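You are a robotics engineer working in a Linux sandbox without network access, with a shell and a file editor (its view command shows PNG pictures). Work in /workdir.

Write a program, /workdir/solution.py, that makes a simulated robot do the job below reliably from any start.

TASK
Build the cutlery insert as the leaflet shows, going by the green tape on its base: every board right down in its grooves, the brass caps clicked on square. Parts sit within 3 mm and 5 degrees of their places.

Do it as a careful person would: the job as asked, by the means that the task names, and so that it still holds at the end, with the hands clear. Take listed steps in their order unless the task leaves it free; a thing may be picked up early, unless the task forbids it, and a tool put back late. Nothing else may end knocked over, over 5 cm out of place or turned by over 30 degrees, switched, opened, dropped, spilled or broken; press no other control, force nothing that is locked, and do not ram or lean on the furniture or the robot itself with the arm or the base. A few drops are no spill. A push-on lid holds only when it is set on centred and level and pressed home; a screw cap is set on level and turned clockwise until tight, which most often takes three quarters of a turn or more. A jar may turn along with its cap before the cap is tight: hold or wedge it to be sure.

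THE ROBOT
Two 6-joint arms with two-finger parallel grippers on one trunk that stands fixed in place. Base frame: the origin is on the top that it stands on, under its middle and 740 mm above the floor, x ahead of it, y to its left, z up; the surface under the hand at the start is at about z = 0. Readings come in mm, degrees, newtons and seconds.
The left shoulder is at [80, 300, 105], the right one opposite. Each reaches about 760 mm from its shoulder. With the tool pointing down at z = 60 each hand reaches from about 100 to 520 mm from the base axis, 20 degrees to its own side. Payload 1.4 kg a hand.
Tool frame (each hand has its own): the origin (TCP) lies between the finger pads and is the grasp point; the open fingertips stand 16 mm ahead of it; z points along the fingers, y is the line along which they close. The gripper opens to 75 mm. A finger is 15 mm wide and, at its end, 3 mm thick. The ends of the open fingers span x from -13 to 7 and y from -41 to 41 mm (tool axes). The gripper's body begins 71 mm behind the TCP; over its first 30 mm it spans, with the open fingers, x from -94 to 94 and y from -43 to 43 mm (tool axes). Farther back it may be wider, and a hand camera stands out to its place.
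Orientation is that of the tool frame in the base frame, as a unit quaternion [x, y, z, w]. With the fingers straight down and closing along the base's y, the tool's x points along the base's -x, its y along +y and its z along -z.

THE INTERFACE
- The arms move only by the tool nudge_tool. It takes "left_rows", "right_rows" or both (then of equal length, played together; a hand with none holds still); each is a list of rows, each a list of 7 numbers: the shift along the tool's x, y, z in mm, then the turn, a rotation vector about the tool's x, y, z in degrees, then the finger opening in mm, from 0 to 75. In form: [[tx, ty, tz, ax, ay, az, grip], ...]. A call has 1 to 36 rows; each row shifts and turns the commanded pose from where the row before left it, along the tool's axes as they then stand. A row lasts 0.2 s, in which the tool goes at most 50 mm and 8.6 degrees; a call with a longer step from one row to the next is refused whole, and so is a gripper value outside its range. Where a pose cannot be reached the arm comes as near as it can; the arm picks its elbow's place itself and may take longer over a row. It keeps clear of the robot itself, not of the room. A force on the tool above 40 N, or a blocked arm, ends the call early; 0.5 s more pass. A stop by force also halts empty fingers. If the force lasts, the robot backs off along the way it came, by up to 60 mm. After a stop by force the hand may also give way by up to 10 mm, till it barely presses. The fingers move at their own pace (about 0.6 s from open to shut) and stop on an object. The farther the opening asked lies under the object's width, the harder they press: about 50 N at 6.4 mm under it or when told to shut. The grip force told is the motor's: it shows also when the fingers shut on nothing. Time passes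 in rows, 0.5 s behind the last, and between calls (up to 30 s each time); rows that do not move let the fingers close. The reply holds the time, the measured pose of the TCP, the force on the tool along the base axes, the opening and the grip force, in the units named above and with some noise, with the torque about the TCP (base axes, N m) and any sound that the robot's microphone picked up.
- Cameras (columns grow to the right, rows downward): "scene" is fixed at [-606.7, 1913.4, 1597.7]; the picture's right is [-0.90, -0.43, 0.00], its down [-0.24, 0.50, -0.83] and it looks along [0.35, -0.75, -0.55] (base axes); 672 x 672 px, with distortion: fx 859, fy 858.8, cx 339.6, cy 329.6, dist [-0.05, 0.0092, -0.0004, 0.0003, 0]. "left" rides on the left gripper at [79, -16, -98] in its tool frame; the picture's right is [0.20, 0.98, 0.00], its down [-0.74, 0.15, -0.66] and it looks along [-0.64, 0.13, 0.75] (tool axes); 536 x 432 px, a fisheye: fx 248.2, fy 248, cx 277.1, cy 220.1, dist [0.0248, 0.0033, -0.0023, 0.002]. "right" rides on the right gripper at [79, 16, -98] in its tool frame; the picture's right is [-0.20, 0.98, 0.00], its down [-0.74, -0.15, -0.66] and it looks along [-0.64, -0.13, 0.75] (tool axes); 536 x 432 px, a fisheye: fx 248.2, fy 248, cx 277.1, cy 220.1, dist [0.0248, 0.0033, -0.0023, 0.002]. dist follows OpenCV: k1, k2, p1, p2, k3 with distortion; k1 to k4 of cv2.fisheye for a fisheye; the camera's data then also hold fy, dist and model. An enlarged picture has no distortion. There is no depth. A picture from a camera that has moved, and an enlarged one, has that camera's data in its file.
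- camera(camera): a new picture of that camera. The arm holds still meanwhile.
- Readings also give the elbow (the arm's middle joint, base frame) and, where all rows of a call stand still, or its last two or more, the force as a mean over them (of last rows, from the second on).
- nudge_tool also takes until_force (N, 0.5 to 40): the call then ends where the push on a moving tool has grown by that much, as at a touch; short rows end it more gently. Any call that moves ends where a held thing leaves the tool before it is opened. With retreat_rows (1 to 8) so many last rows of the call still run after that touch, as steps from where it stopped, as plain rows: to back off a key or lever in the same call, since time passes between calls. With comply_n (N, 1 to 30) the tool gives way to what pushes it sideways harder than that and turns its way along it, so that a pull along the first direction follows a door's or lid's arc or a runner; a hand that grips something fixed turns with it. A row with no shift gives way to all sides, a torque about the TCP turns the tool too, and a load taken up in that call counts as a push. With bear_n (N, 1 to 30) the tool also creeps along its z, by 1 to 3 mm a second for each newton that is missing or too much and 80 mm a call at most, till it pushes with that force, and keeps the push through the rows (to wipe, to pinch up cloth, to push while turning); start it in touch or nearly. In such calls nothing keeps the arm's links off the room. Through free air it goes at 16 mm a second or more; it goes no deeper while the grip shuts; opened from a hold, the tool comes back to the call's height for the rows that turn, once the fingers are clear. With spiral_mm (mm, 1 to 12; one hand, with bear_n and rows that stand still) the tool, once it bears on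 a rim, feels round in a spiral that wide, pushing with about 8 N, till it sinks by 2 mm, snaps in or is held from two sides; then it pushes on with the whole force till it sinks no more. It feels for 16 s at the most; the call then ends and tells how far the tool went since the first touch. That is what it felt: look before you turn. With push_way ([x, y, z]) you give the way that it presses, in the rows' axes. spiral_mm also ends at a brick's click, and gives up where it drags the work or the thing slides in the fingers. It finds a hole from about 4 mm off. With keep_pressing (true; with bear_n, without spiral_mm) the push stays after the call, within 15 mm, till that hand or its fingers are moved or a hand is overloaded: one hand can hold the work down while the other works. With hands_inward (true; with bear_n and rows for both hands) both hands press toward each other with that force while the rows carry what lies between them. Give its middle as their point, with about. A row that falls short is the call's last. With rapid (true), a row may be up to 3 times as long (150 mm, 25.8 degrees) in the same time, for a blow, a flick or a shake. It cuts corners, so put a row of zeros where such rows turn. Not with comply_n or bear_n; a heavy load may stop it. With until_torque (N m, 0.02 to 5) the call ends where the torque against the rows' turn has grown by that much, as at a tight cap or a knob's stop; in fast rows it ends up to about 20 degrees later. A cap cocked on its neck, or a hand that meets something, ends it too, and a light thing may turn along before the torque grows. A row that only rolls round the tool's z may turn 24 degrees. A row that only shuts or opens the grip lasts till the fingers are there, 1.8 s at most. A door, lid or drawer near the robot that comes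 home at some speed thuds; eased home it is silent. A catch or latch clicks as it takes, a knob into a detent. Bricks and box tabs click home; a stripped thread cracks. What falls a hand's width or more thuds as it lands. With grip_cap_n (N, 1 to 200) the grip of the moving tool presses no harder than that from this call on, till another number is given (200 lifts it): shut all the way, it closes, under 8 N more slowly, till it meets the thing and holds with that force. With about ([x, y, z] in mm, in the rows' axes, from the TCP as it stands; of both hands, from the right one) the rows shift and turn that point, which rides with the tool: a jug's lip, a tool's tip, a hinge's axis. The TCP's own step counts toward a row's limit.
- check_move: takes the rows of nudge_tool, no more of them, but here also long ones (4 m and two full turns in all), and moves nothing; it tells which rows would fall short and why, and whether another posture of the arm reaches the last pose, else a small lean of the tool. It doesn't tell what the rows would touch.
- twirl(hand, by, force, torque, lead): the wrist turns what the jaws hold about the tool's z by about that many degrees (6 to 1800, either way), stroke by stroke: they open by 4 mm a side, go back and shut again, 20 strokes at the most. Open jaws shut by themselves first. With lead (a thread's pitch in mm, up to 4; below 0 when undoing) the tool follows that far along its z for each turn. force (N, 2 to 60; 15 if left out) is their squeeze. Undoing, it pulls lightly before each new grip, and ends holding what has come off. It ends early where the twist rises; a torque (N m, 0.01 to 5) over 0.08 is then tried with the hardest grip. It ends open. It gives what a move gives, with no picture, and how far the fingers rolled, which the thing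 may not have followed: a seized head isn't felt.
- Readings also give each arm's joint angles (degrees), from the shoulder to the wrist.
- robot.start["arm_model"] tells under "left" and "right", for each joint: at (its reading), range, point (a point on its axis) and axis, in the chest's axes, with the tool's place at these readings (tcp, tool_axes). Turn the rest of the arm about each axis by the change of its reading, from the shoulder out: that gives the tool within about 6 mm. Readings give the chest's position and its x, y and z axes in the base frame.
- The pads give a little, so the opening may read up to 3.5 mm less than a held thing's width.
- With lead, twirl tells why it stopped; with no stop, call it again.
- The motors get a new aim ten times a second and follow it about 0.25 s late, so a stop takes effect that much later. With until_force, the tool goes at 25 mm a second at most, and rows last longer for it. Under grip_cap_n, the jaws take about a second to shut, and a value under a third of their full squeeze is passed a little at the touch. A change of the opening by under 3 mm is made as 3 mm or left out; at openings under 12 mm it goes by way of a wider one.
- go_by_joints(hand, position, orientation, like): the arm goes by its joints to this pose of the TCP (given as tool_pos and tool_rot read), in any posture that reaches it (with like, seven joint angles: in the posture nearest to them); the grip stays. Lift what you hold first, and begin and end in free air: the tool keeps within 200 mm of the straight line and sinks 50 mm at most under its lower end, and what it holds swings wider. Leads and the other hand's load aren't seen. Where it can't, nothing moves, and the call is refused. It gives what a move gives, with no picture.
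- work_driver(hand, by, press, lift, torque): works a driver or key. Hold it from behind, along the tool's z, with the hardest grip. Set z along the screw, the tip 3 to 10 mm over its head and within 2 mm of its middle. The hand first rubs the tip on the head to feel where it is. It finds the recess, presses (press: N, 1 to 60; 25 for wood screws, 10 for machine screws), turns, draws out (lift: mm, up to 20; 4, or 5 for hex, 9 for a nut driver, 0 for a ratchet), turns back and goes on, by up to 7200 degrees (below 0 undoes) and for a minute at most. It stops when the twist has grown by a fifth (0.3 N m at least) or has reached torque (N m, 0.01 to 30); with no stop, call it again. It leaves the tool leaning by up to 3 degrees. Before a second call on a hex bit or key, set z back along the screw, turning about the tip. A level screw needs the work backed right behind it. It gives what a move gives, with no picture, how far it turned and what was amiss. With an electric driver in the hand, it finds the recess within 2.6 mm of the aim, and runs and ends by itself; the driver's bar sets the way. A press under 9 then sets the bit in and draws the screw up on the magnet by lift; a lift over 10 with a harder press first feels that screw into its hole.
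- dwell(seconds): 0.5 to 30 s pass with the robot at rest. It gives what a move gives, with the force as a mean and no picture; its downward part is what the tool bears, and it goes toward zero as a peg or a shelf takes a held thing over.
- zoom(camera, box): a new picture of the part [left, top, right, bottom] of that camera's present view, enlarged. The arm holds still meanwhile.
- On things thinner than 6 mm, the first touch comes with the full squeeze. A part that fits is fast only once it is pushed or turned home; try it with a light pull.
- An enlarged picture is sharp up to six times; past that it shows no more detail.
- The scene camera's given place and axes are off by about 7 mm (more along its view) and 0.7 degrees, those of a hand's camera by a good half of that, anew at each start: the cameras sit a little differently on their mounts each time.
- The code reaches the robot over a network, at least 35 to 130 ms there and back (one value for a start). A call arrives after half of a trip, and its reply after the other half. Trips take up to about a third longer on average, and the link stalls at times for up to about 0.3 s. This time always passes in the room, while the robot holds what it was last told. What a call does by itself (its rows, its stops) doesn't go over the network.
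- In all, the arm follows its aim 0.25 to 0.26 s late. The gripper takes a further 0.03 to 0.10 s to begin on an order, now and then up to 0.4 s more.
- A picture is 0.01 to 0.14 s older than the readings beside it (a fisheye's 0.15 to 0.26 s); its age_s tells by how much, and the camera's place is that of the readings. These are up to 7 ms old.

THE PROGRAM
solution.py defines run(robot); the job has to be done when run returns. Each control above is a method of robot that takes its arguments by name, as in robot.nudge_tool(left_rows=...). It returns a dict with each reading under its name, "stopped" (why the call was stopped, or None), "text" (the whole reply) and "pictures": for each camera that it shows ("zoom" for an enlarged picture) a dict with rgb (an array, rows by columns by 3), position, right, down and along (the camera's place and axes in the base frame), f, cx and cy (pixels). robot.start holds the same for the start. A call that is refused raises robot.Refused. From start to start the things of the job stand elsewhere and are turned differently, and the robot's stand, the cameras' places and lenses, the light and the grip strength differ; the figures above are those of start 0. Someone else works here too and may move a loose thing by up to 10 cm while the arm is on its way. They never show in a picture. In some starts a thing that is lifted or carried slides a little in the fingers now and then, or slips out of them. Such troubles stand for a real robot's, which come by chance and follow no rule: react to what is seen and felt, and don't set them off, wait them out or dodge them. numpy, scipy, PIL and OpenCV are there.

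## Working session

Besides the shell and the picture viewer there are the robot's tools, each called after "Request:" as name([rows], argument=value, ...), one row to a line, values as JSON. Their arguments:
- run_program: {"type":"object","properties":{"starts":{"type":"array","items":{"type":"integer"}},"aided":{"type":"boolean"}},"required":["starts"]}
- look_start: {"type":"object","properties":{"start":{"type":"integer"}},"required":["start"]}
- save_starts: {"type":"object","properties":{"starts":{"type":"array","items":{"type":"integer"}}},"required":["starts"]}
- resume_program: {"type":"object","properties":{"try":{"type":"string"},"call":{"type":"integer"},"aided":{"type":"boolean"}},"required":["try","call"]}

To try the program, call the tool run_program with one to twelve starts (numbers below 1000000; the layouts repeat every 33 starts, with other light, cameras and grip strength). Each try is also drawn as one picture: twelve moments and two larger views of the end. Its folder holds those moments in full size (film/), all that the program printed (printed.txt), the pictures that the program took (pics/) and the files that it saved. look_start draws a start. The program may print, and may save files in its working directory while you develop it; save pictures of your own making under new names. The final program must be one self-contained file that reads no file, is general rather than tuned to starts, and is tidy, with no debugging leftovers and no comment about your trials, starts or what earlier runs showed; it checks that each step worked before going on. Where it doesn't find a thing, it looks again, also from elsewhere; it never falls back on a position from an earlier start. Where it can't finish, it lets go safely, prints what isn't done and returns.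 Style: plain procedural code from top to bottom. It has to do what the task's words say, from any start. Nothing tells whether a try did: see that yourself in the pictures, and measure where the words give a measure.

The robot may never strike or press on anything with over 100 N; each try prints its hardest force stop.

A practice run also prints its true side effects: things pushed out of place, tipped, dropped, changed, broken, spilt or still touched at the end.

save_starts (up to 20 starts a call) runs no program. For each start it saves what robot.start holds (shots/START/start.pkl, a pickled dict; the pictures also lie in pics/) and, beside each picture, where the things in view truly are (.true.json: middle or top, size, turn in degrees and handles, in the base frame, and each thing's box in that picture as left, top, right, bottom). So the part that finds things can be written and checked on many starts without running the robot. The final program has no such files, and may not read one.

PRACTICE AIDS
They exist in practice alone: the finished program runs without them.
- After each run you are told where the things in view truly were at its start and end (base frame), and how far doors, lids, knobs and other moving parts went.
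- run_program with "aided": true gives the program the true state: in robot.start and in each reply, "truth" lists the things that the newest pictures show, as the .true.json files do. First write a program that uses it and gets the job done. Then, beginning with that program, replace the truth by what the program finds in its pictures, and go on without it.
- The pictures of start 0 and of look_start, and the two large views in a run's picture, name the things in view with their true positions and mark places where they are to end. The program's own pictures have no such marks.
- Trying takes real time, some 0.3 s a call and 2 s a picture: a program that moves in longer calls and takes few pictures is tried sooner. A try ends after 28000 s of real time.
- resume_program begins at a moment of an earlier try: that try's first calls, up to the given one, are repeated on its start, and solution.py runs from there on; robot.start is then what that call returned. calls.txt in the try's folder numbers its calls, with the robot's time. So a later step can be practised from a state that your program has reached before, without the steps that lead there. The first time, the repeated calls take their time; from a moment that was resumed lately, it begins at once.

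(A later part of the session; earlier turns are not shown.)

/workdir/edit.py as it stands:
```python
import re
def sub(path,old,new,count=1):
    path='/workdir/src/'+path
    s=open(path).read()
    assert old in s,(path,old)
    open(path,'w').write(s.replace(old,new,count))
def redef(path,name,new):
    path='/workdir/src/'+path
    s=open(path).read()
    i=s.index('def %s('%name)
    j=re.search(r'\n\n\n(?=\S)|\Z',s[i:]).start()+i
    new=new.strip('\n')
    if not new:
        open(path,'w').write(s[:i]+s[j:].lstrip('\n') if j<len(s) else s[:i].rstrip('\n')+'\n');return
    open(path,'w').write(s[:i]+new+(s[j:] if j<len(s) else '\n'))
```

Request:
run_program(starts=[2,3], aided=true)

```text
start 2: the program crashed; ended at 1231 s after 639 calls; force stops 0; side effects: none; picture: runs/021_start2/film.png
truly, at the start (base frame, mm): long oak wall middle [365.0, 312.0, 29.0], turned 0.0 degrees; short oak wall middle [320.0, 398.0, 29.0], turned 0.0 degrees; long oak wall middle [365.0, 355.0, 29.0], turned 0.0 degrees; short oak wall middle [320.0, 441.0, 29.0], turned 0.0 degrees; walnut divider middle [320.0, 484.0, 27.0], turned 0.0 degrees; walnut divider middle [320.0, -212.0, 27.0], turned 0.0 degrees; walnut divider middle [320.0, -255.0, 27.0], turned 0.0 degrees; beech slat middle [210.0, -345.0, 27.0], turned -90.0 degrees; beech slat middle [254.0, -345.0, 27.0], turned -90.0 degrees; beech slat middle [298.0, -345.0, 27.0], turned -90.0 degrees; beech slat middle [342.0, -345.0, 27.0], turned -90.0 degrees; beech slat middle [386.0, -345.0, 27.0], turned -90.0 degrees; beech slat middle [430.0, -345.0, 27.0], turned -90.0 degrees; beech slat middle [474.0, -345.0, 27.0], turned -90.0 degrees; brass corner cap middle [618.0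, 404.0, 6.0], turned -142.0 degrees; brass corner cap middle [431.0, 535.0, 6.0], turned -57.0 degrees
truly, at the end (base frame, mm): long oak wall middle [212.0, 50.0, 33.0], turned -90.0 degrees; short oak wall middle [340.0, 238.0, 33.0], turned -180.0 degrees; long oak wall middle [468.0, 50.0, 33.0], turned 90.0 degrees; short oak wall middle [340.0, -138.0, 33.0], turned 0.0 degrees; walnut divider middle [340.0, 144.0, 31.0], turned 0.0 degrees; walnut divider middle [339.0, -44.0, 31.0], turned 0.0 degrees; walnut divider middle [340.0, 50.0, 31.0], turned 0.0 degrees; beech slat middle [210.0, -345.0, 27.0], turned -90.0 degrees; beech slat middle [254.0, -345.0, 27.0], turned -90.0 degrees; beech slat middle [298.0, -345.0, 27.0], turned -90.0 degrees; beech slat middle [323.0, -487.0, 3.0], turned 66.0 degrees; beech slat middle [280.0, 3.0, 31.0], turned 90.0 degrees; beech slat middle [400.0, 3.0, 31.0], turned 90.0 degrees; beech slat middle [474.0, -345.0, 27.0], turned -90.0 degrees; brass corner cap middle [618.0, 404.0, 6.0], turned -142.0 degrees; brass corner cap middle [431.0, 535.0, 6.0], turned -57.0 degrees
the left hand was stopped: stopped in row 6 (left hand): the held thing left the tool; the commanded pose is now the measured one
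the right hand was stopped: stopped in row 6 (right hand): the held thing left the tool; the commanded pose is now the measured one
a slat is not where it was
Traceback (most recent call last):
  File "solution.py", line 13, in run
    build()
    ~~~~~^^
  File "/workdir/main.py", line 1615, in build
    advance(step)
    ~~~~~~~^^^^^^
  File "/workdir/main.py", line 1584, in advance
    pick(plan.hand, plan.part, plan.grip, plan.lean)
    ~~~~^^^^^^^^^^^^^^^^^^^^^^^^^^^^^^^^^^^^^^^^^^^^
  File "/workdir/main.py", line 1315, in pick
    change = locate(hand, part, (7, 7, 2, 1, 1, 8 if kind == "cap" else 3), VARIANTS[kind])
  File "/workdir/main.py", line 1222, in locate
    raise Trouble(lose(part, "a %s is not where it was" % part.kind))
main.Trouble: a slat is not where it was

start 3: the program crashed; ended at 1028 s after 490 calls; force stops 0; side effects: none; picture: runs/021_start3/film.png
truly, at the start (base frame, mm): long oak wall middle [365.0, 412.0, 29.0], turned 0.0 degrees; short oak wall middle [320.0, 498.0, 29.0], turned 0.0 degrees; long oak wall middle [365.0, 455.0, 29.0], turned 0.0 degrees; short oak wall middle [320.0, 541.0, 29.0], turned 0.0 degrees; walnut divider middle [147.0, 627.0, 23.0], turned -1.0 degrees; walnut divider middle [320.0, -112.0, 27.0], turned 0.0 degrees; walnut divider middle [320.0, -155.0, 27.0], turned 0.0 degrees; beech slat middle [210.0, -245.0, 27.0], turned -90.0 degrees; beech slat middle [254.0, -245.0, 27.0], turned -90.0 degrees; beech slat middle [298.0, -245.0, 27.0], turned -90.0 degrees; beech slat middle [342.0, -245.0, 27.0], turned -90.0 degrees; beech slat middle [386.0, -245.0, 27.0], turned -90.0 degrees; beech slat middle [430.0, -245.0, 27.0], turned -90.0 degrees; beech slat middle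 [474.0, -245.0, 27.0], turned -90.0 degrees; brass corner cap middle [594.0, 529.0, 6.0], turned -152.0 degrees; brass corner cap middle [564.0, 614.0, 6.0], turned 12.0 degrees
truly, at the end (base frame, mm): long oak wall middle [468.0, 150.0, 33.0], turned 90.0 degrees; short oak wall middle [339.0, -38.0, 33.0], turned 0.0 degrees; long oak wall middle [211.0, 150.0, 33.0], turned -90.0 degrees; short oak wall middle [340.0, 338.0, 33.0], turned 180.0 degrees; walnut divider middle [341.0, 244.0, 31.0], turned 0.0 degrees; walnut divider middle [320.0, -112.0, 27.0], turned 0.0 degrees; walnut divider middle [320.0, -155.0, 27.0], turned 0.0 degrees; beech slat middle [210.0, -245.0, 27.0], turned -90.0 degrees; beech slat middle [254.0, -245.0, 27.0], turned -90.0 degrees; beech slat middle [298.0, -245.0, 27.0], turned -90.0 degrees; beech slat middle [342.0, -245.0, 27.0], turned -90.0 degrees; beech slat middle [386.0, -245.0, 27.0], turned -90.0 degrees; beech slat middle [430.0, -245.0, 27.0], turned -90.0 degrees; beech slat middle [474.0, -245.0, 27.0], turned -90.0 degrees; brass corner cap middle [594.0, 529.0, 6.0], turned -152.0 degrees; brass corner cap middle [564.0, 614.0, 6.0], turned 12.0 degrees
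a divider is not where it was
a divider is not where it was
a divider is not where it was
Traceback (most recent call last):
  File "solution.py", line 13, in run
    build()
    ~~~~~^^
  File "/workdir/main.py", line 1615, in build
    advance(step)
    ~~~~~~~^^^^^^
  File "/workdir/main.py", line 1584, in advance
    pick(plan.hand, plan.part, plan.grip, plan.lean)
    ~~~~^^^^^^^^^^^^^^^^^^^^^^^^^^^^^^^^^^^^^^^^^^^^
  File "/workdir/main.py", line 1320, in pick
    if norm(locate(hand, part, (2, 2, 1, 0.5, 0.5, 1), [np.eye(4)])[:2]) < 4:
            ~~~~~~^^^^^^^^^^^^^^^^^^^^^^^^^^^^^^^^^^^^^^^^^^^^^^^^^
  File "/workdir/main.py", line 1222, in locate
    raise Trouble(lose(part, "a %s is not where it was" % part.kind))
main.Trouble: a divider is not where it was
```

```bash
cd /workdir; cat > lg.sh <<'E'
#!/bin/sh
# lg.sh run pattern : compact log
awk '/checkpoint/{f=1} f' /workdir/runs/$1/log.txt | sed 's/ sd \[[^]]*\]//; s/  */ /g; s/\[ /[/g; s/ \]/]/g' | grep -E "$2" | cut -c1-${3:-190}
E
chmod +x lg.sh; ./lg.sh 021_start2 "plan|feet|RETRY|TROUBLE|STOP|check |search" 170 | sed 's/pose \[[^]]*\]//' 
```

```text
442 plan long wall [357.75 317.45 54.85] left grip [-28. 0. -22.] -6.00 lean 0 to [-128. 0. 58.] -90.00 cost 2.54 1.66
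488 feet [-1.46 3.29 70.19 -1.52 2.99 63.06]  true [215, 51, 100] y-90.0 t1
491 feet [-0.25 0.09 56.19 -0.2 -1.89 54.68]  true [211, 50, 89] y-90.0 t1
495 feet [-0.67 0.14 56.61 -0.67 0.17 55.83]  true [212, 51, 89] y-90.0 t1
499 feet [-0.3 0.4 40.16 -0.29 -0.07 41.79]  true [212, 50, 74] y-90.0 t1
502 feet [0.45 0.36 21.84 0.47 -0.51 22.5]  true [212, 50, 56] y-90.0 t1
506 feet [0.66 -0.25 -0.96 0.68 -1.05 -0.34]  true [212, 50, 33] y-90.0 t0
512 check [0.35 0.45 1.19] 0.71 true [212, 50, 33] y-90.0 t0
512 plan long wall [353.46 362.73 53.75] left grip [22. 0. -22.] 6.00 lean 0 to [128. 0. 58.] 90.00 cost 4.10 14.48
543 feet [6.99 -0.23 51.25 6.1 -2.83 77.66]  true [470, 55, 97] y90.0 t4
546 feet [2.91 0.2 53.19 2.86 1.15 56.53]  true [468, 53, 87] y90.0 t1
550 feet [0.18 0.72 56.57 0.21 -0.11 57.81]  true [468, 50, 90] y90.0 t1
555 feet [-1.84 -2.33 51.26 -2.02 -0.57 42.15]  true [469, 49, 79] y90.0 t1
555 RETRY
557 feet [-1.34 -0.33 69.81 -1.51 1.1 60.58]  true [468, 49, 98] y90.0 t1
561 feet [-0.22 2.41 53.62 -0.2 1.64 54.93]  true [467, 49, 87] y90.0 t1
565 feet [-0.73 -0.2 56.31 -0.78 1.2 56.21]  true [468, 49, 89] y90.0 t1
569 feet [0.09 0.05 41.08 0.11 -0.61 39.01]  true [469, 50, 72] y90.0 t1
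572 feet [0.39 -0.33 22.75 0.41 -1.16 23.35]  true [468, 50, 56] y90.0 t1
576 feet [0.52 0.04 0.38 0.53 -0.56 -0.31]  true [468, 50, 33] y90.0 t1
582 check [0.62 0.78 0.09] 0.89 true [468, 50, 33] y90.0 t0
582 plan short wall [307.69 449.23 54.52] left grip [-30. 0. -22.] -30.00 lean 0 to [0. -188. 58.] 0.00 cost 2.79 18.87
617 feet [-4.51 3.36 66.06 -4.48 2.2 62.73]  true [337, -137, 96] y0.0 t1
621 feet [-0.44 1.02 57.53 -0.43 0.81 56.99]  true [341, -138, 90] y0.0 t1
626 feet [1.31 -0.11 45.52 1.3 -0.21 48.78]  true [342, -139, 80] y0.0 t2
626 RETRY
630 feet [2.12 -0.86 62.4 2.05 -0.29 66.98]  true [342, -139, 98] y0.0 t2
634 feet [-0.8 0.07 55.54 -0.74 -1.32 54.89]  true [340, -140, 89] y-1.0 t1
638 feet [0.83 0.26 57.28 0.84 -0. 57.53]  true [341, -138, 91] y0.0 t1
643 feet [0.24 0.06 37.94 0.24 0.02 39.57]  true [340, -138, 72] y0.0 t1
647 feet [-0.33 -0.02 21.94 -0.31 -0.37 21.77]  true [340, -138, 55] y0.0 t0
651 feet [-0.44 0.12 -0.59 -0.43 -0.24 -0.17]  true [340, -138, 33] y0.0 t0
659 check [0.59 0.79 0.26] 0.59 true [340, -138, 33] y0.0 t0
659 plan short wall [307.38 405.48 53.51] left grip [14. 0. -22.] -6.00 lean 0 to [0. 40. 58.] 60.00 cost 1.44 105.81
687 STOP stopped in row 6 (left hand): the held thing left the tool; the commanded pose is now the measured one [] [-19.5 6. 103.3 62.6 86.6 -20.3] [323.05 404.11 95.31] 
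687 TROUBLE the left hand was stopped: stopped in row 6 (left hand): the held thing left the tool; the commanded pose is now the measured one
692 search ['short wall'] [309.5 404.08 100.22] 4
710 plan short wall [308.95 403.2 54.89] left grip [14. 0. -22.] -6.00 lean 0 to [0. 40. 58.] 60.00 cost 1.42 105.81
750 feet [0.38 -0.53 70.56 0.38 -0.39 70.42]  true [341, 90, 104] y60.0 t1
755 feet [-0.14 0.43 15.29 -0.15 0.72 14.83]  true [339, 90, 48] y60.0 t0
766 plan short wall [334.64 91.3 58.] left grip [-14. 0. -22.] -6.00 lean 0 to [0. 188. 58.] 180.00 cost 1.85 1.65
797 feet [-1.68 3.25 72.4 -1.74 4.27 73.67]  true [342, 234, 106] y-180.0 t1
801 feet [0.01 0.26 57.52 0.06 -0.8 57.74]  true [340, 238, 91] y180.0 t0
806 feet [0.02 -0.38 37.5 -0. 0.16 37.45]  true [340, 238, 71] y-180.0 t0
809 feet [0.05 0.24 23.47 0.09 -0.49 22.]  true [340, 238, 56] y180.0 t0
813 feet [-0.71 -0.25 -0.03 -0.7 -0.43 -0.74]  true [340, 238, 33] y-180.0 t0
820 check [2.42 1.86 4.37] 0.50 true [340, 238, 33] y-180.0 t0
820 plan divider [309.75 490.35 50.78] left grip [14. 0. -22.] -6.00 lean 0 to [0. 94. 54.] 0.00 cost 1.52 1.79
847 feet [0.57 -1.23 73.32 0.55 -0.78 74.92]  true [341, 143, 106] y0.0 t0
851 feet [0.29 -0.19 57.28 0.27 0.14 57.57]  true [340, 144, 89] y0.0 t0
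856 feet [-0.13 -0.41 38.39 -0.15 0.02 38.48]  true [340, 144, 70] y0.0 t0
860 feet [-0.11 0.57 22.38 -0.1 0.26 21.55]  true [340, 144, 54] y0.0 t0
863 feet [0.69 0.51 -3.45 0.71 -0.44 0.4]  true [340, 144, 31] y0.0 t0
870 check [0.37 0.27 1.45] 0.80 true [340, 144, 31] y0.0 t0
870 plan divider [317.06 -214.53 49.48] right grip [14. 0. -22.] -6.00 lean 0 to [0. -94. 54.] 0.00 cost 2.29 2.24
909 feet [2.99 0.19 69.82 3.09 -2. 69.38]  true [342, -45, 102] y0.0 t0
914 feet [-0.68 -0.6 55.48 -0.76 0.91 54.44]  true [338, -44, 88] y0.0 t0
919 feet [0.33 0.42 37.65 0.34 0.16 37.05]  true [339, -44, 70] y0.0 t0
922 feet [0.35 0.26 19.93 0.36 0.09 20.65]  true [339, -44, 53] y0.0 t0
926 feet [0.43 -0.27 -0.7 0.41 0.11 0.33]  true [339, -44, 31] y0.0 t0
933 check [0.51 0.56 1.03] 0.55 true [340, -44, 31] y0.0 t0
933 plan divider [313.82 -260.42 48.11] right grip [14. 0. -22.] -14.00 lean 0 to [0. 0. 54.] 0.00 cost 1.81 5.34
959 feet [0.38 -0.99 69.77 0.42 -1.75 69.81]  true [340, 49, 101] y0.0 t0
963 feet [-0.2 -1.53 53.83 -0.17 -2.22 52.85]  true [339, 48, 84] y0.0 t0
968 feet [-0.28 0.82 59.9 -0.32 1.68 60.37]  true [339, 51, 91] y0.0 t1
972 feet [-0.42 0.51 57.79 -0.4 0.09 57.77]  true [339, 50, 89] y0.0 t0
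978 feet [-0.2 -0.45 38.56 -0.24 0.38 38.84]  true [339, 50, 69] y0.0 t0
982 feet [-0.29 -0.19 21.15 -0.29 -0.22 21.44]  true [339, 50, 51] y0.0 t0
986 feet [0.02 -0.23 0.35 0.01 -0.07 1.49]  true [340, 50, 31] y0.0 t0
993 check [0.06 0.4 0.48] 0.61 true [340, 50, 31] y0.0 t0
993 plan slat [335.57 -347.18 48.68] right grip [0. 0. -22.] -6.00 lean 0 to [-60. -47. 54.] -90.00 cost 2.08 2.49
1016 STOP stopped in row 6 (right hand): the held thing left the tool; the commanded pose is now the measured one [] [-10.2 -0.6 101.5 71.8 93.8 67.5] [339.57 -323.1 134.
1016 TROUBLE the right hand was stopped: stopped in row 6 (right hand): the held thing left the tool; the commanded pose is now the measured one
1019 search ['slat'] [340.05 -324.3 139.86] 4
1041 search ['slat'] [340.05 -324.3 139.86] 7
1102 plan slat [379.35 -346.71 48.49] right grip [0. 0. -22.] -6.00 lean 0 to [-60. -47. 54.] -90.00 cost 2.15 2.49
1134 feet [1.15 -0.13 67.8 1.13 -0.11 69.18]  true [280, 2, 101] y90.0 t0
1139 feet [0.83 0.8 55.72 0.84 0.65 56.2]  true [280, 2, 88] y90.0 t1
1144 feet [-0.71 -0.71 39.85 -0.73 -0.61 38.76]  true [279, 3, 71] y90.0 t2
1150 feet [0.12 0.06 -0.24 0.14 -0.18 0.01]  true [280, 3, 32] y90.0 t1
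1156 check [0.28 0.5 0.15] 0.81 true [280, 3, 31] y90.0 t0
1156 plan slat [421.98 -346.79 48.22] right grip [0. 0. -22.] -14.00 lean 0 to [60. -47. 54.] -90.00 cost 2.27 5.23
1191 feet [-1.22 0.03 71.68 -1.31 0.9 69.75]  true [401, 4, 103] y90.0 t1
1196 feet [1.38 0.82 54.6 1.4 0.35 55.55]  true [400, 2, 87] y90.0 t1
1200 feet [-0.27 -0.23 55.21 -0.3 0.25 55.24]  true [400, 3, 87] y90.0 t1
1206 feet [1.15 -0.74 39.42 1.11 -0.33 40.55]  true [399, 2, 72] y90.0 t1
1210 feet [-0.14 0.02 -0.32 -0.13 -0.03 -0.25]  true [399, 3, 31] y90.0 t1
1217 check [0.07 0.6 0.31] 0.92 true [400, 3, 31] y90.0 t0
1217 plan slat [292.13 -480.87 47.66] right grip [0. 0. -22.] -26.00 lean 0 to [60. 47. 54.] -90.00 cost 1.58 9.99
1231 TROUBLE a slat is not where it was
```

```bash
cd /workdir
./lg.sh 021_start3 "plan|feet|RETRY|TROUBLE|STOP|check |search|base scene" 150 | sed 's/pose \[[^]]*\]//' | awk '!/base scene/ || ++n%4==0' | cut -c1-130 | head -70; ./lg.sh 021_start3 "part divider|confirm" | tail -32 | cut -c1-150
```

```text
437 plan long wall [353.92 469.11 53.79] left grip [-28. 0. -22.] -6.00 lean 0 to [-128. 0. 58.] -90.00 cost 3.18 1.90
479 feet [-1.9 -0.61 70.04 -1.95 0.79 68.62]  true [212, 152, 105] y-90.0 t1
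484 feet [0.8 0.75 56.84 0.86 -2.69 61.99]  true [211, 150, 94] y-90.0 t1
488 feet [-0.46 0.26 56.79 -0.47 0.47 55.25]  true [213, 151, 90] y-89.0 t2
494 [019] base scene share 0.83 n 438 [0.18 0.31 -0.2 -0.01 0.02 0.03] [(0.83), (0.83), (0.83), (0.82), (0.83), (0.83)]
494 feet [-0.87 0.35 42.84 -0.9 -0.7 36.08]  true [212, 150, 73] y-90.0 t1
497 feet [-0.34 0.17 22.3 -0.31 -0.96 20.65]  true [212, 150, 56] y-90.0 t1
501 feet [0.61 0.12 -2.06 0.63 -2.31 3.76]  true [212, 150, 34] y-90.0 t0
505 feet [0.63 0.02 -2.04 0.67 -1.64 0.82]  true [212, 150, 33] y-90.0 t0
512 [031] base scene share 0.80 n 403 [-0.18 -0.64 -0.06 -0.02 -0.15 0.01] [(0.8), (0.8), (0.79), (0.8), (0.8), (0.79)]
512 check [0.52 0.48 0.26] 0.57 true [212, 150, 33] y-90.0 t0
512 plan long wall [350.76 428.64 53.09] left grip [-28. 0. -22.] -2.00 lean 0 to [128. 0. 58.] 90.00 cost 1.66 8.67
542 feet [-3.1 -11.48 69.36 -3.17 -11.49 62.28]  true [479, 148, 98] y90.0 t1
546 feet [-0.97 3.01 54.4 -0.98 3.06 57.44]  true [466, 150, 88] y90.0 t1
551 feet [1.84 1.85 54.54 1.85 1.23 55.99]  true [467, 153, 87] y90.0 t0
555 [051] base scene share 0.79 n 539 [-0.05 0.04 0.03 -0.01 -0. -0.02] [(0.78), (0.78), (0.78), (0.79), (0.79), (0.78)]
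555 feet [-1.93 0.94 58.37 -1.88 -0.85 58.21]  true [469, 149, 90] y90.0 t0
559 feet [1.63 0.26 57.16 1.61 0.76 56.89]  true [468, 153, 89] y90.0 t0
564 feet [-2.78 -1.39 51.76 -3.12 -0. 37.15]  true [469, 149, 76] y90.0 t2
564 RETRY
568 feet [-3.62 -1.12 78.59 -3.99 -0.64 62.56]  true [469, 149, 102] y90.0 t3
573 [063] base scene share 0.79 n 533 [0.14 0.17 -0.29 0.07 0.05 0.] [(0.78), (0.78), (0.79), (0.79), (0.78), (0.79)]
573 feet [1.91 -1.57 52.89 1.84 0.37 53.73]  true [469, 152, 85] y90.0 t0
577 feet [0.82 -1.69 58.83 0.8 -1.33 59.4]  true [470, 152, 91] y90.0 t0
581 feet [-2.06 1.75 56.63 -2.02 0.48 55.78]  true [468, 150, 88] y90.0 t0
586 feet [-0.02 -0.45 59.16 -0.05 0.43 58.02]  true [469, 151, 90] y90.0 t0
592 [075] base scene share 0.78 n 517 [0.16 0.31 -0.26 -0.02 0.03 -0.01] [(0.78), (0.78), (0.78), (0.78), (0.78), (0.77)]
592 feet [-1.06 0.34 38.27 -1.08 0.96 38.89]  true [468, 150, 71] y90.0 t0
596 feet [0.87 0.17 24.18 0.9 -0.82 22.73]  true [468, 150, 57] y90.0 t1
601 feet [0.3 -0.79 0.47 0.29 -0.57 -0.58]  true [468, 150, 33] y90.0 t0
608 check [0.82 0.9 0.88] 0.67 true [468, 150, 33] y90.0 t0
608 plan short wall [299.27 512.46 53.22] left grip [14. 0. -22.] -14.00 lean 0 to [0. -188. 58.] 0.00 cost 2.44 5.22
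642 [095] base scene share 0.76 n 335 [0.64 0.96 -0.98 0.01 -0.1 0.03] [(0.75), (0.75), (0.74), (0.74), (0.76), (0.72)]
642 feet [-1.55 1.89 65.22 -1.58 2.46 63.8]  true [337, -38, 99] y0.0 t1
646 feet [-1.37 -0.1 54.95 -1.41 0.68 54.01]  true [336, -40, 89] y0.0 t1
650 feet [0.11 -0.44 57.68 0.11 -0.5 56.7]  true [338, -40, 92] y0.0 t1
655 feet [2.04 1.32 35.74 1.97 2.61 37.26]  true [339, -38, 71] y0.0 t1
658 [107] base scene share 0.73 n 276 [-0.06 -0.4 0.38 0.02 -0.24 -0.11] [(0.73), (0.73), (0.72), (0.71), (0.72), (0.73)]
658 feet [1.49 0.44 22.61 1.47 0.54 25.17]  true [339, -38, 58] y0.0 t1
662 feet [0.4 0.21 -1.29 0.43 -0.5 0.13]  true [339, -38, 33] y0.0 t1
669 check [0.86 0.95 2.12] 0.53 true [339, -38, 33] y0.0 t0
669 plan short wall [298.25 557.74 53.72] left grip [14. 0. -22.] -6.00 lean 0 to [0. 40. 58.] 60.00 cost 1.72 105.68
707 feet [0.19 -2.5 73.3 0.1 -1.07 70.63]  true [342, 189, 107] y60.0 t0
712 [127] base scene share 0.83 n 597 [0.07 0.09 -0.03 -0.02 0.08 0.03] [(0.83), (0.83), (0.83), (0.83), (0.83), (0.82)]
712 feet [0.18 0.87 14.21 0.22 -0.44 16.83]  true [339, 189, 50] y60.0 t0
724 plan short wall [337.27 202.09 58.] left grip [-14. 0. -22.] -6.00 lean 0 to [0. 188. 58.] 180.00 cost 1.87 1.70
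756 feet [-0.92 0.52 74.49 -0.92 0.39 74.17]  true [341, 338, 107] y180.0 t0
760 feet [-1.21 -1.78 56.23 -1.33 -1.29 49.33]  true [341, 340, 86] y180.0 t2
763 feet [-1.83 -0.14 56.92 -1.89 0.95 56.41]  true [342, 338, 90] y-180.0 t0
767 [147] base scene share 0.85 n 707 [-0.01 -0.03 0.02 0. -0. 0.] [(0.85)]
767 feet [-0.26 0.25 55.81 -0.24 -0.1 56.11]  true [341, 338, 89] y180.0 t0
772 feet [-0.02 0.07 39.06 -0. -0.25 39.03]  true [340, 338, 72] y180.0 t0
775 feet [0.27 -0.24 23.2 0.27 -0.16 22.83]  true [340, 338, 56] y180.0 t0
780 feet [0.27 -0.49 0.16 0.26 -0.39 -0.45]  true [340, 338, 33] y180.0 t0
787 [159] base scene share 0.83 n 580 [-0.19 -0.36 0.36 0.1 -0.01 0.01] [(0.83), (0.83), (0.83), (0.83), (0.83), (0.83)]
787 check [1.32 2.75 1.84] 0.53 true [340, 338, 33] y180.0 t0
787 plan divider [120.01 638.88 48.53] left grip [14. 0. -22.] -6.00 lean 0 to [0. 94. 54.] 0.00 cost 1.76 1.75
819 feet [-2.53 -3.08 74.04 -2.62 -1.58 71.7]  true [338, 242, 104] y0.0 t0
826 feet [-1.1 0.55 56.62 -1.05 -0.47 56.62]  true [339, 244, 87] y-1.0 t0
832 feet [0.27 -0.16 36.83 0.24 -0.01 39.47]  true [340, 244, 69] y0.0 t0
838 [176] base scene share 0.79 n 534 [-0.01 0.08 0.05 0.05 0.1 0.04] [(0.79), (0.79), (0.78), (0.78), (0.79), (0.78)]
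838 feet [0.26 -0.65 24.52 0.21 0.33 22.46]  true [340, 244, 54] y0.0 t1
843 feet [0.81 -0.29 -0.19 0.8 -0.09 -0.16]  true [341, 244, 31] y0.0 t0
853 check [0.66 0.52 0.39] 0.56 true [341, 244, 31] y0.0 t0
853 plan divider [329.24 -144.58 47.85] right grip [14. 0. -22.] -18.00 lean 0 to [0. -94. 54.] 0.00 cost 3.79 7.00
879 TROUBLE a divider is not where it was
883 search ['divider'] [327.5 -146.74 46.43] 4
939 plan divider [323.94 -142.17 46.56] right grip [14. 0. -22.] -18.00 lean 0 to [0. -94. 54.] 0.00 cost 6.48 7.00
955 TROUBLE a divider is not where it was
959 search ['divider'] [327.56 -146.96 46.39] 4
798 [162] part divider share 0.55 n 180 0.24 [2.14 -4.84 1.2 -0.43 1.05 0.52]
798 [163] part divider share 0.59 n 196 0.57 [2.02 -5.69 2.49 0.71 -0.21 0.27]
802 [164] part divider share 0.71 n 307 0.59 [1.05 0.17 -0.86 0.81 -0.46 -0.05]
853 [183] part divider share 0.73 n 395 0.66 [0.59 -0.19 0.2 -0.22 -0.07 -0.07]
875 [184] part divider share 0.84 n 415 0.60 [-1.83 -2.08 -1.43 -5.37 0.21 -0.17]
875 [185] part divider share 0.74 n 397 0.30 [-0.3 -2.43 -3.18 -5.38 -0.34 -0.16]
875 [186] part divider share 0.76 n 297 0.53 [-1.91 -1.89 -1.02 -5.32 0.26 -0.19]
879 [187] part divider share 0.52 n 246 0.47 [-0.12 0.15 0.63 0.21 0.01 -0.15]
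939 [188] part divider share 0.27 n 32 0.22 [7.86 1.52 -1.76 0.06 0.3 1.43]
939 [189] part divider share 0.29 n 10 0.01 [0.54 1.48 -0.3 0.03 0.03 0.78]
939 [190] part divider share 0.33 n 3 0.60 [-12.41 1.46 -0.56 0.04 -0.04 -0.34]
939 confirm divider [442. 120.] 93.23 [440.04 127.76 46.24] 94.66 hue 0.38 [[(0.12), (0.06), (0.06)]]
939 [191] part divider share 0.89 n 226 0.85 [-1.89 3.91 -1.44 -0.74 -0.06 0.16]
939 [192] part divider share 0.57 n 147 0.59 [5.18 -2.43 0.16 -0.36 0.31 0.17]
939 [193] part divider share 0.38 n 70 0.31 [-0.54 -4.47 -0.66 0.03 0.18 2.13]
939 confirm divider [326. -146.] 2.39 [323.94 -142.17 46.56] 2.55 hue 0.58 [[(0.79), (0.4), (0.2)]]
951 [194] part divider share 0.82 n 405 0.67 [3.4 -4.95 -0.17 -6.36 0.08 -0.27]
951 [195] part divider share 0.72 n 379 0.27 [5.49 -5.5 -2.28 -6.34 -0.5 -0.25]
951 [196] part divider share 0.51 n 200 0.40 [3.42 -4.79 -0.49 -0.54 -0.25 -0.04]
955 [197] part divider share 0.54 n 225 0.48 [0.1 0.48 0.56 0.62 0.01 0.06]
1015 [198] part divider share 0.27 n 34 0.16 [-0.11 4.03 -1.53 0.08 0.06 -1.73]
1015 [199] part divider share 0.17 n 10 0.29 [-11.68 -1.9 0.85 -0.06 0.06 1.03]
1015 [200] part divider share 0.25 n 6 0.66 [-11.75 -1.4 0.48 -0.04 0.13 0.46]
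1015 confirm divider [440. 120.] 93.23 [435.99 119.66 46.47] 91.49 hue 0.38 [[(0.11), (0.06), (0.08)]]
1015 [201] part divider share 0.65 n 165 0.47 [2.86 -3.25 6.47 -1.57 -0.24 0.53]
1015 [202] part divider share 0.81 n 173 0.72 [-0.57 2.74 -2.59 -0.35 0.02 -0.01]
1015 [203] part divider share 0.62 n 119 0.63 [-0.92 -1.64 -2.2 -0.11 -0.04 0.26]
1015 confirm divider [328. -146.] 2.39 [327.31 -143.29 45.41] 2.38 hue 0.57 [[(0.41), (0.66), (0.46)]]
1024 [204] part divider share 0.84 n 412 0.64 [0.64 -3.92 0.45 -6.46 -0.26 -0.13]
1024 [205] part divider share 0.73 n 389 0.30 [1.84 -4.19 -0.46 -6.44 -0.45 -0.13]
1024 [206] part divider share 0.52 n 200 0.38 [0.39 -3.88 0.43 -0.61 -0.51 0.1]
1028 [207] part divider share 0.55 n 243 0.46 [-0.1 -0.1 0.77 0.59 0.13 -0.06]
```

```bash
cd /workdir; ls; wc -l src/*.py
```

```text
__pycache__
build.sh
dev.py
edit.py
lg.sh
lib.py
main.py
mont.py
pics
runs
shots
sol_full.py
solution.py
src
src_017
start0
vis.py
  152 src/10_head.py
  108 src/20_parts.py
  244 src/30_vision.py
   74 src/35_space.py
  163 src/40_motion.py
  129 src/50_calibrate.py
  309 src/55_find.py
  270 src/60_handle.py
  113 src/70_plan.py
   60 src/90_run.py
 1622 total
```

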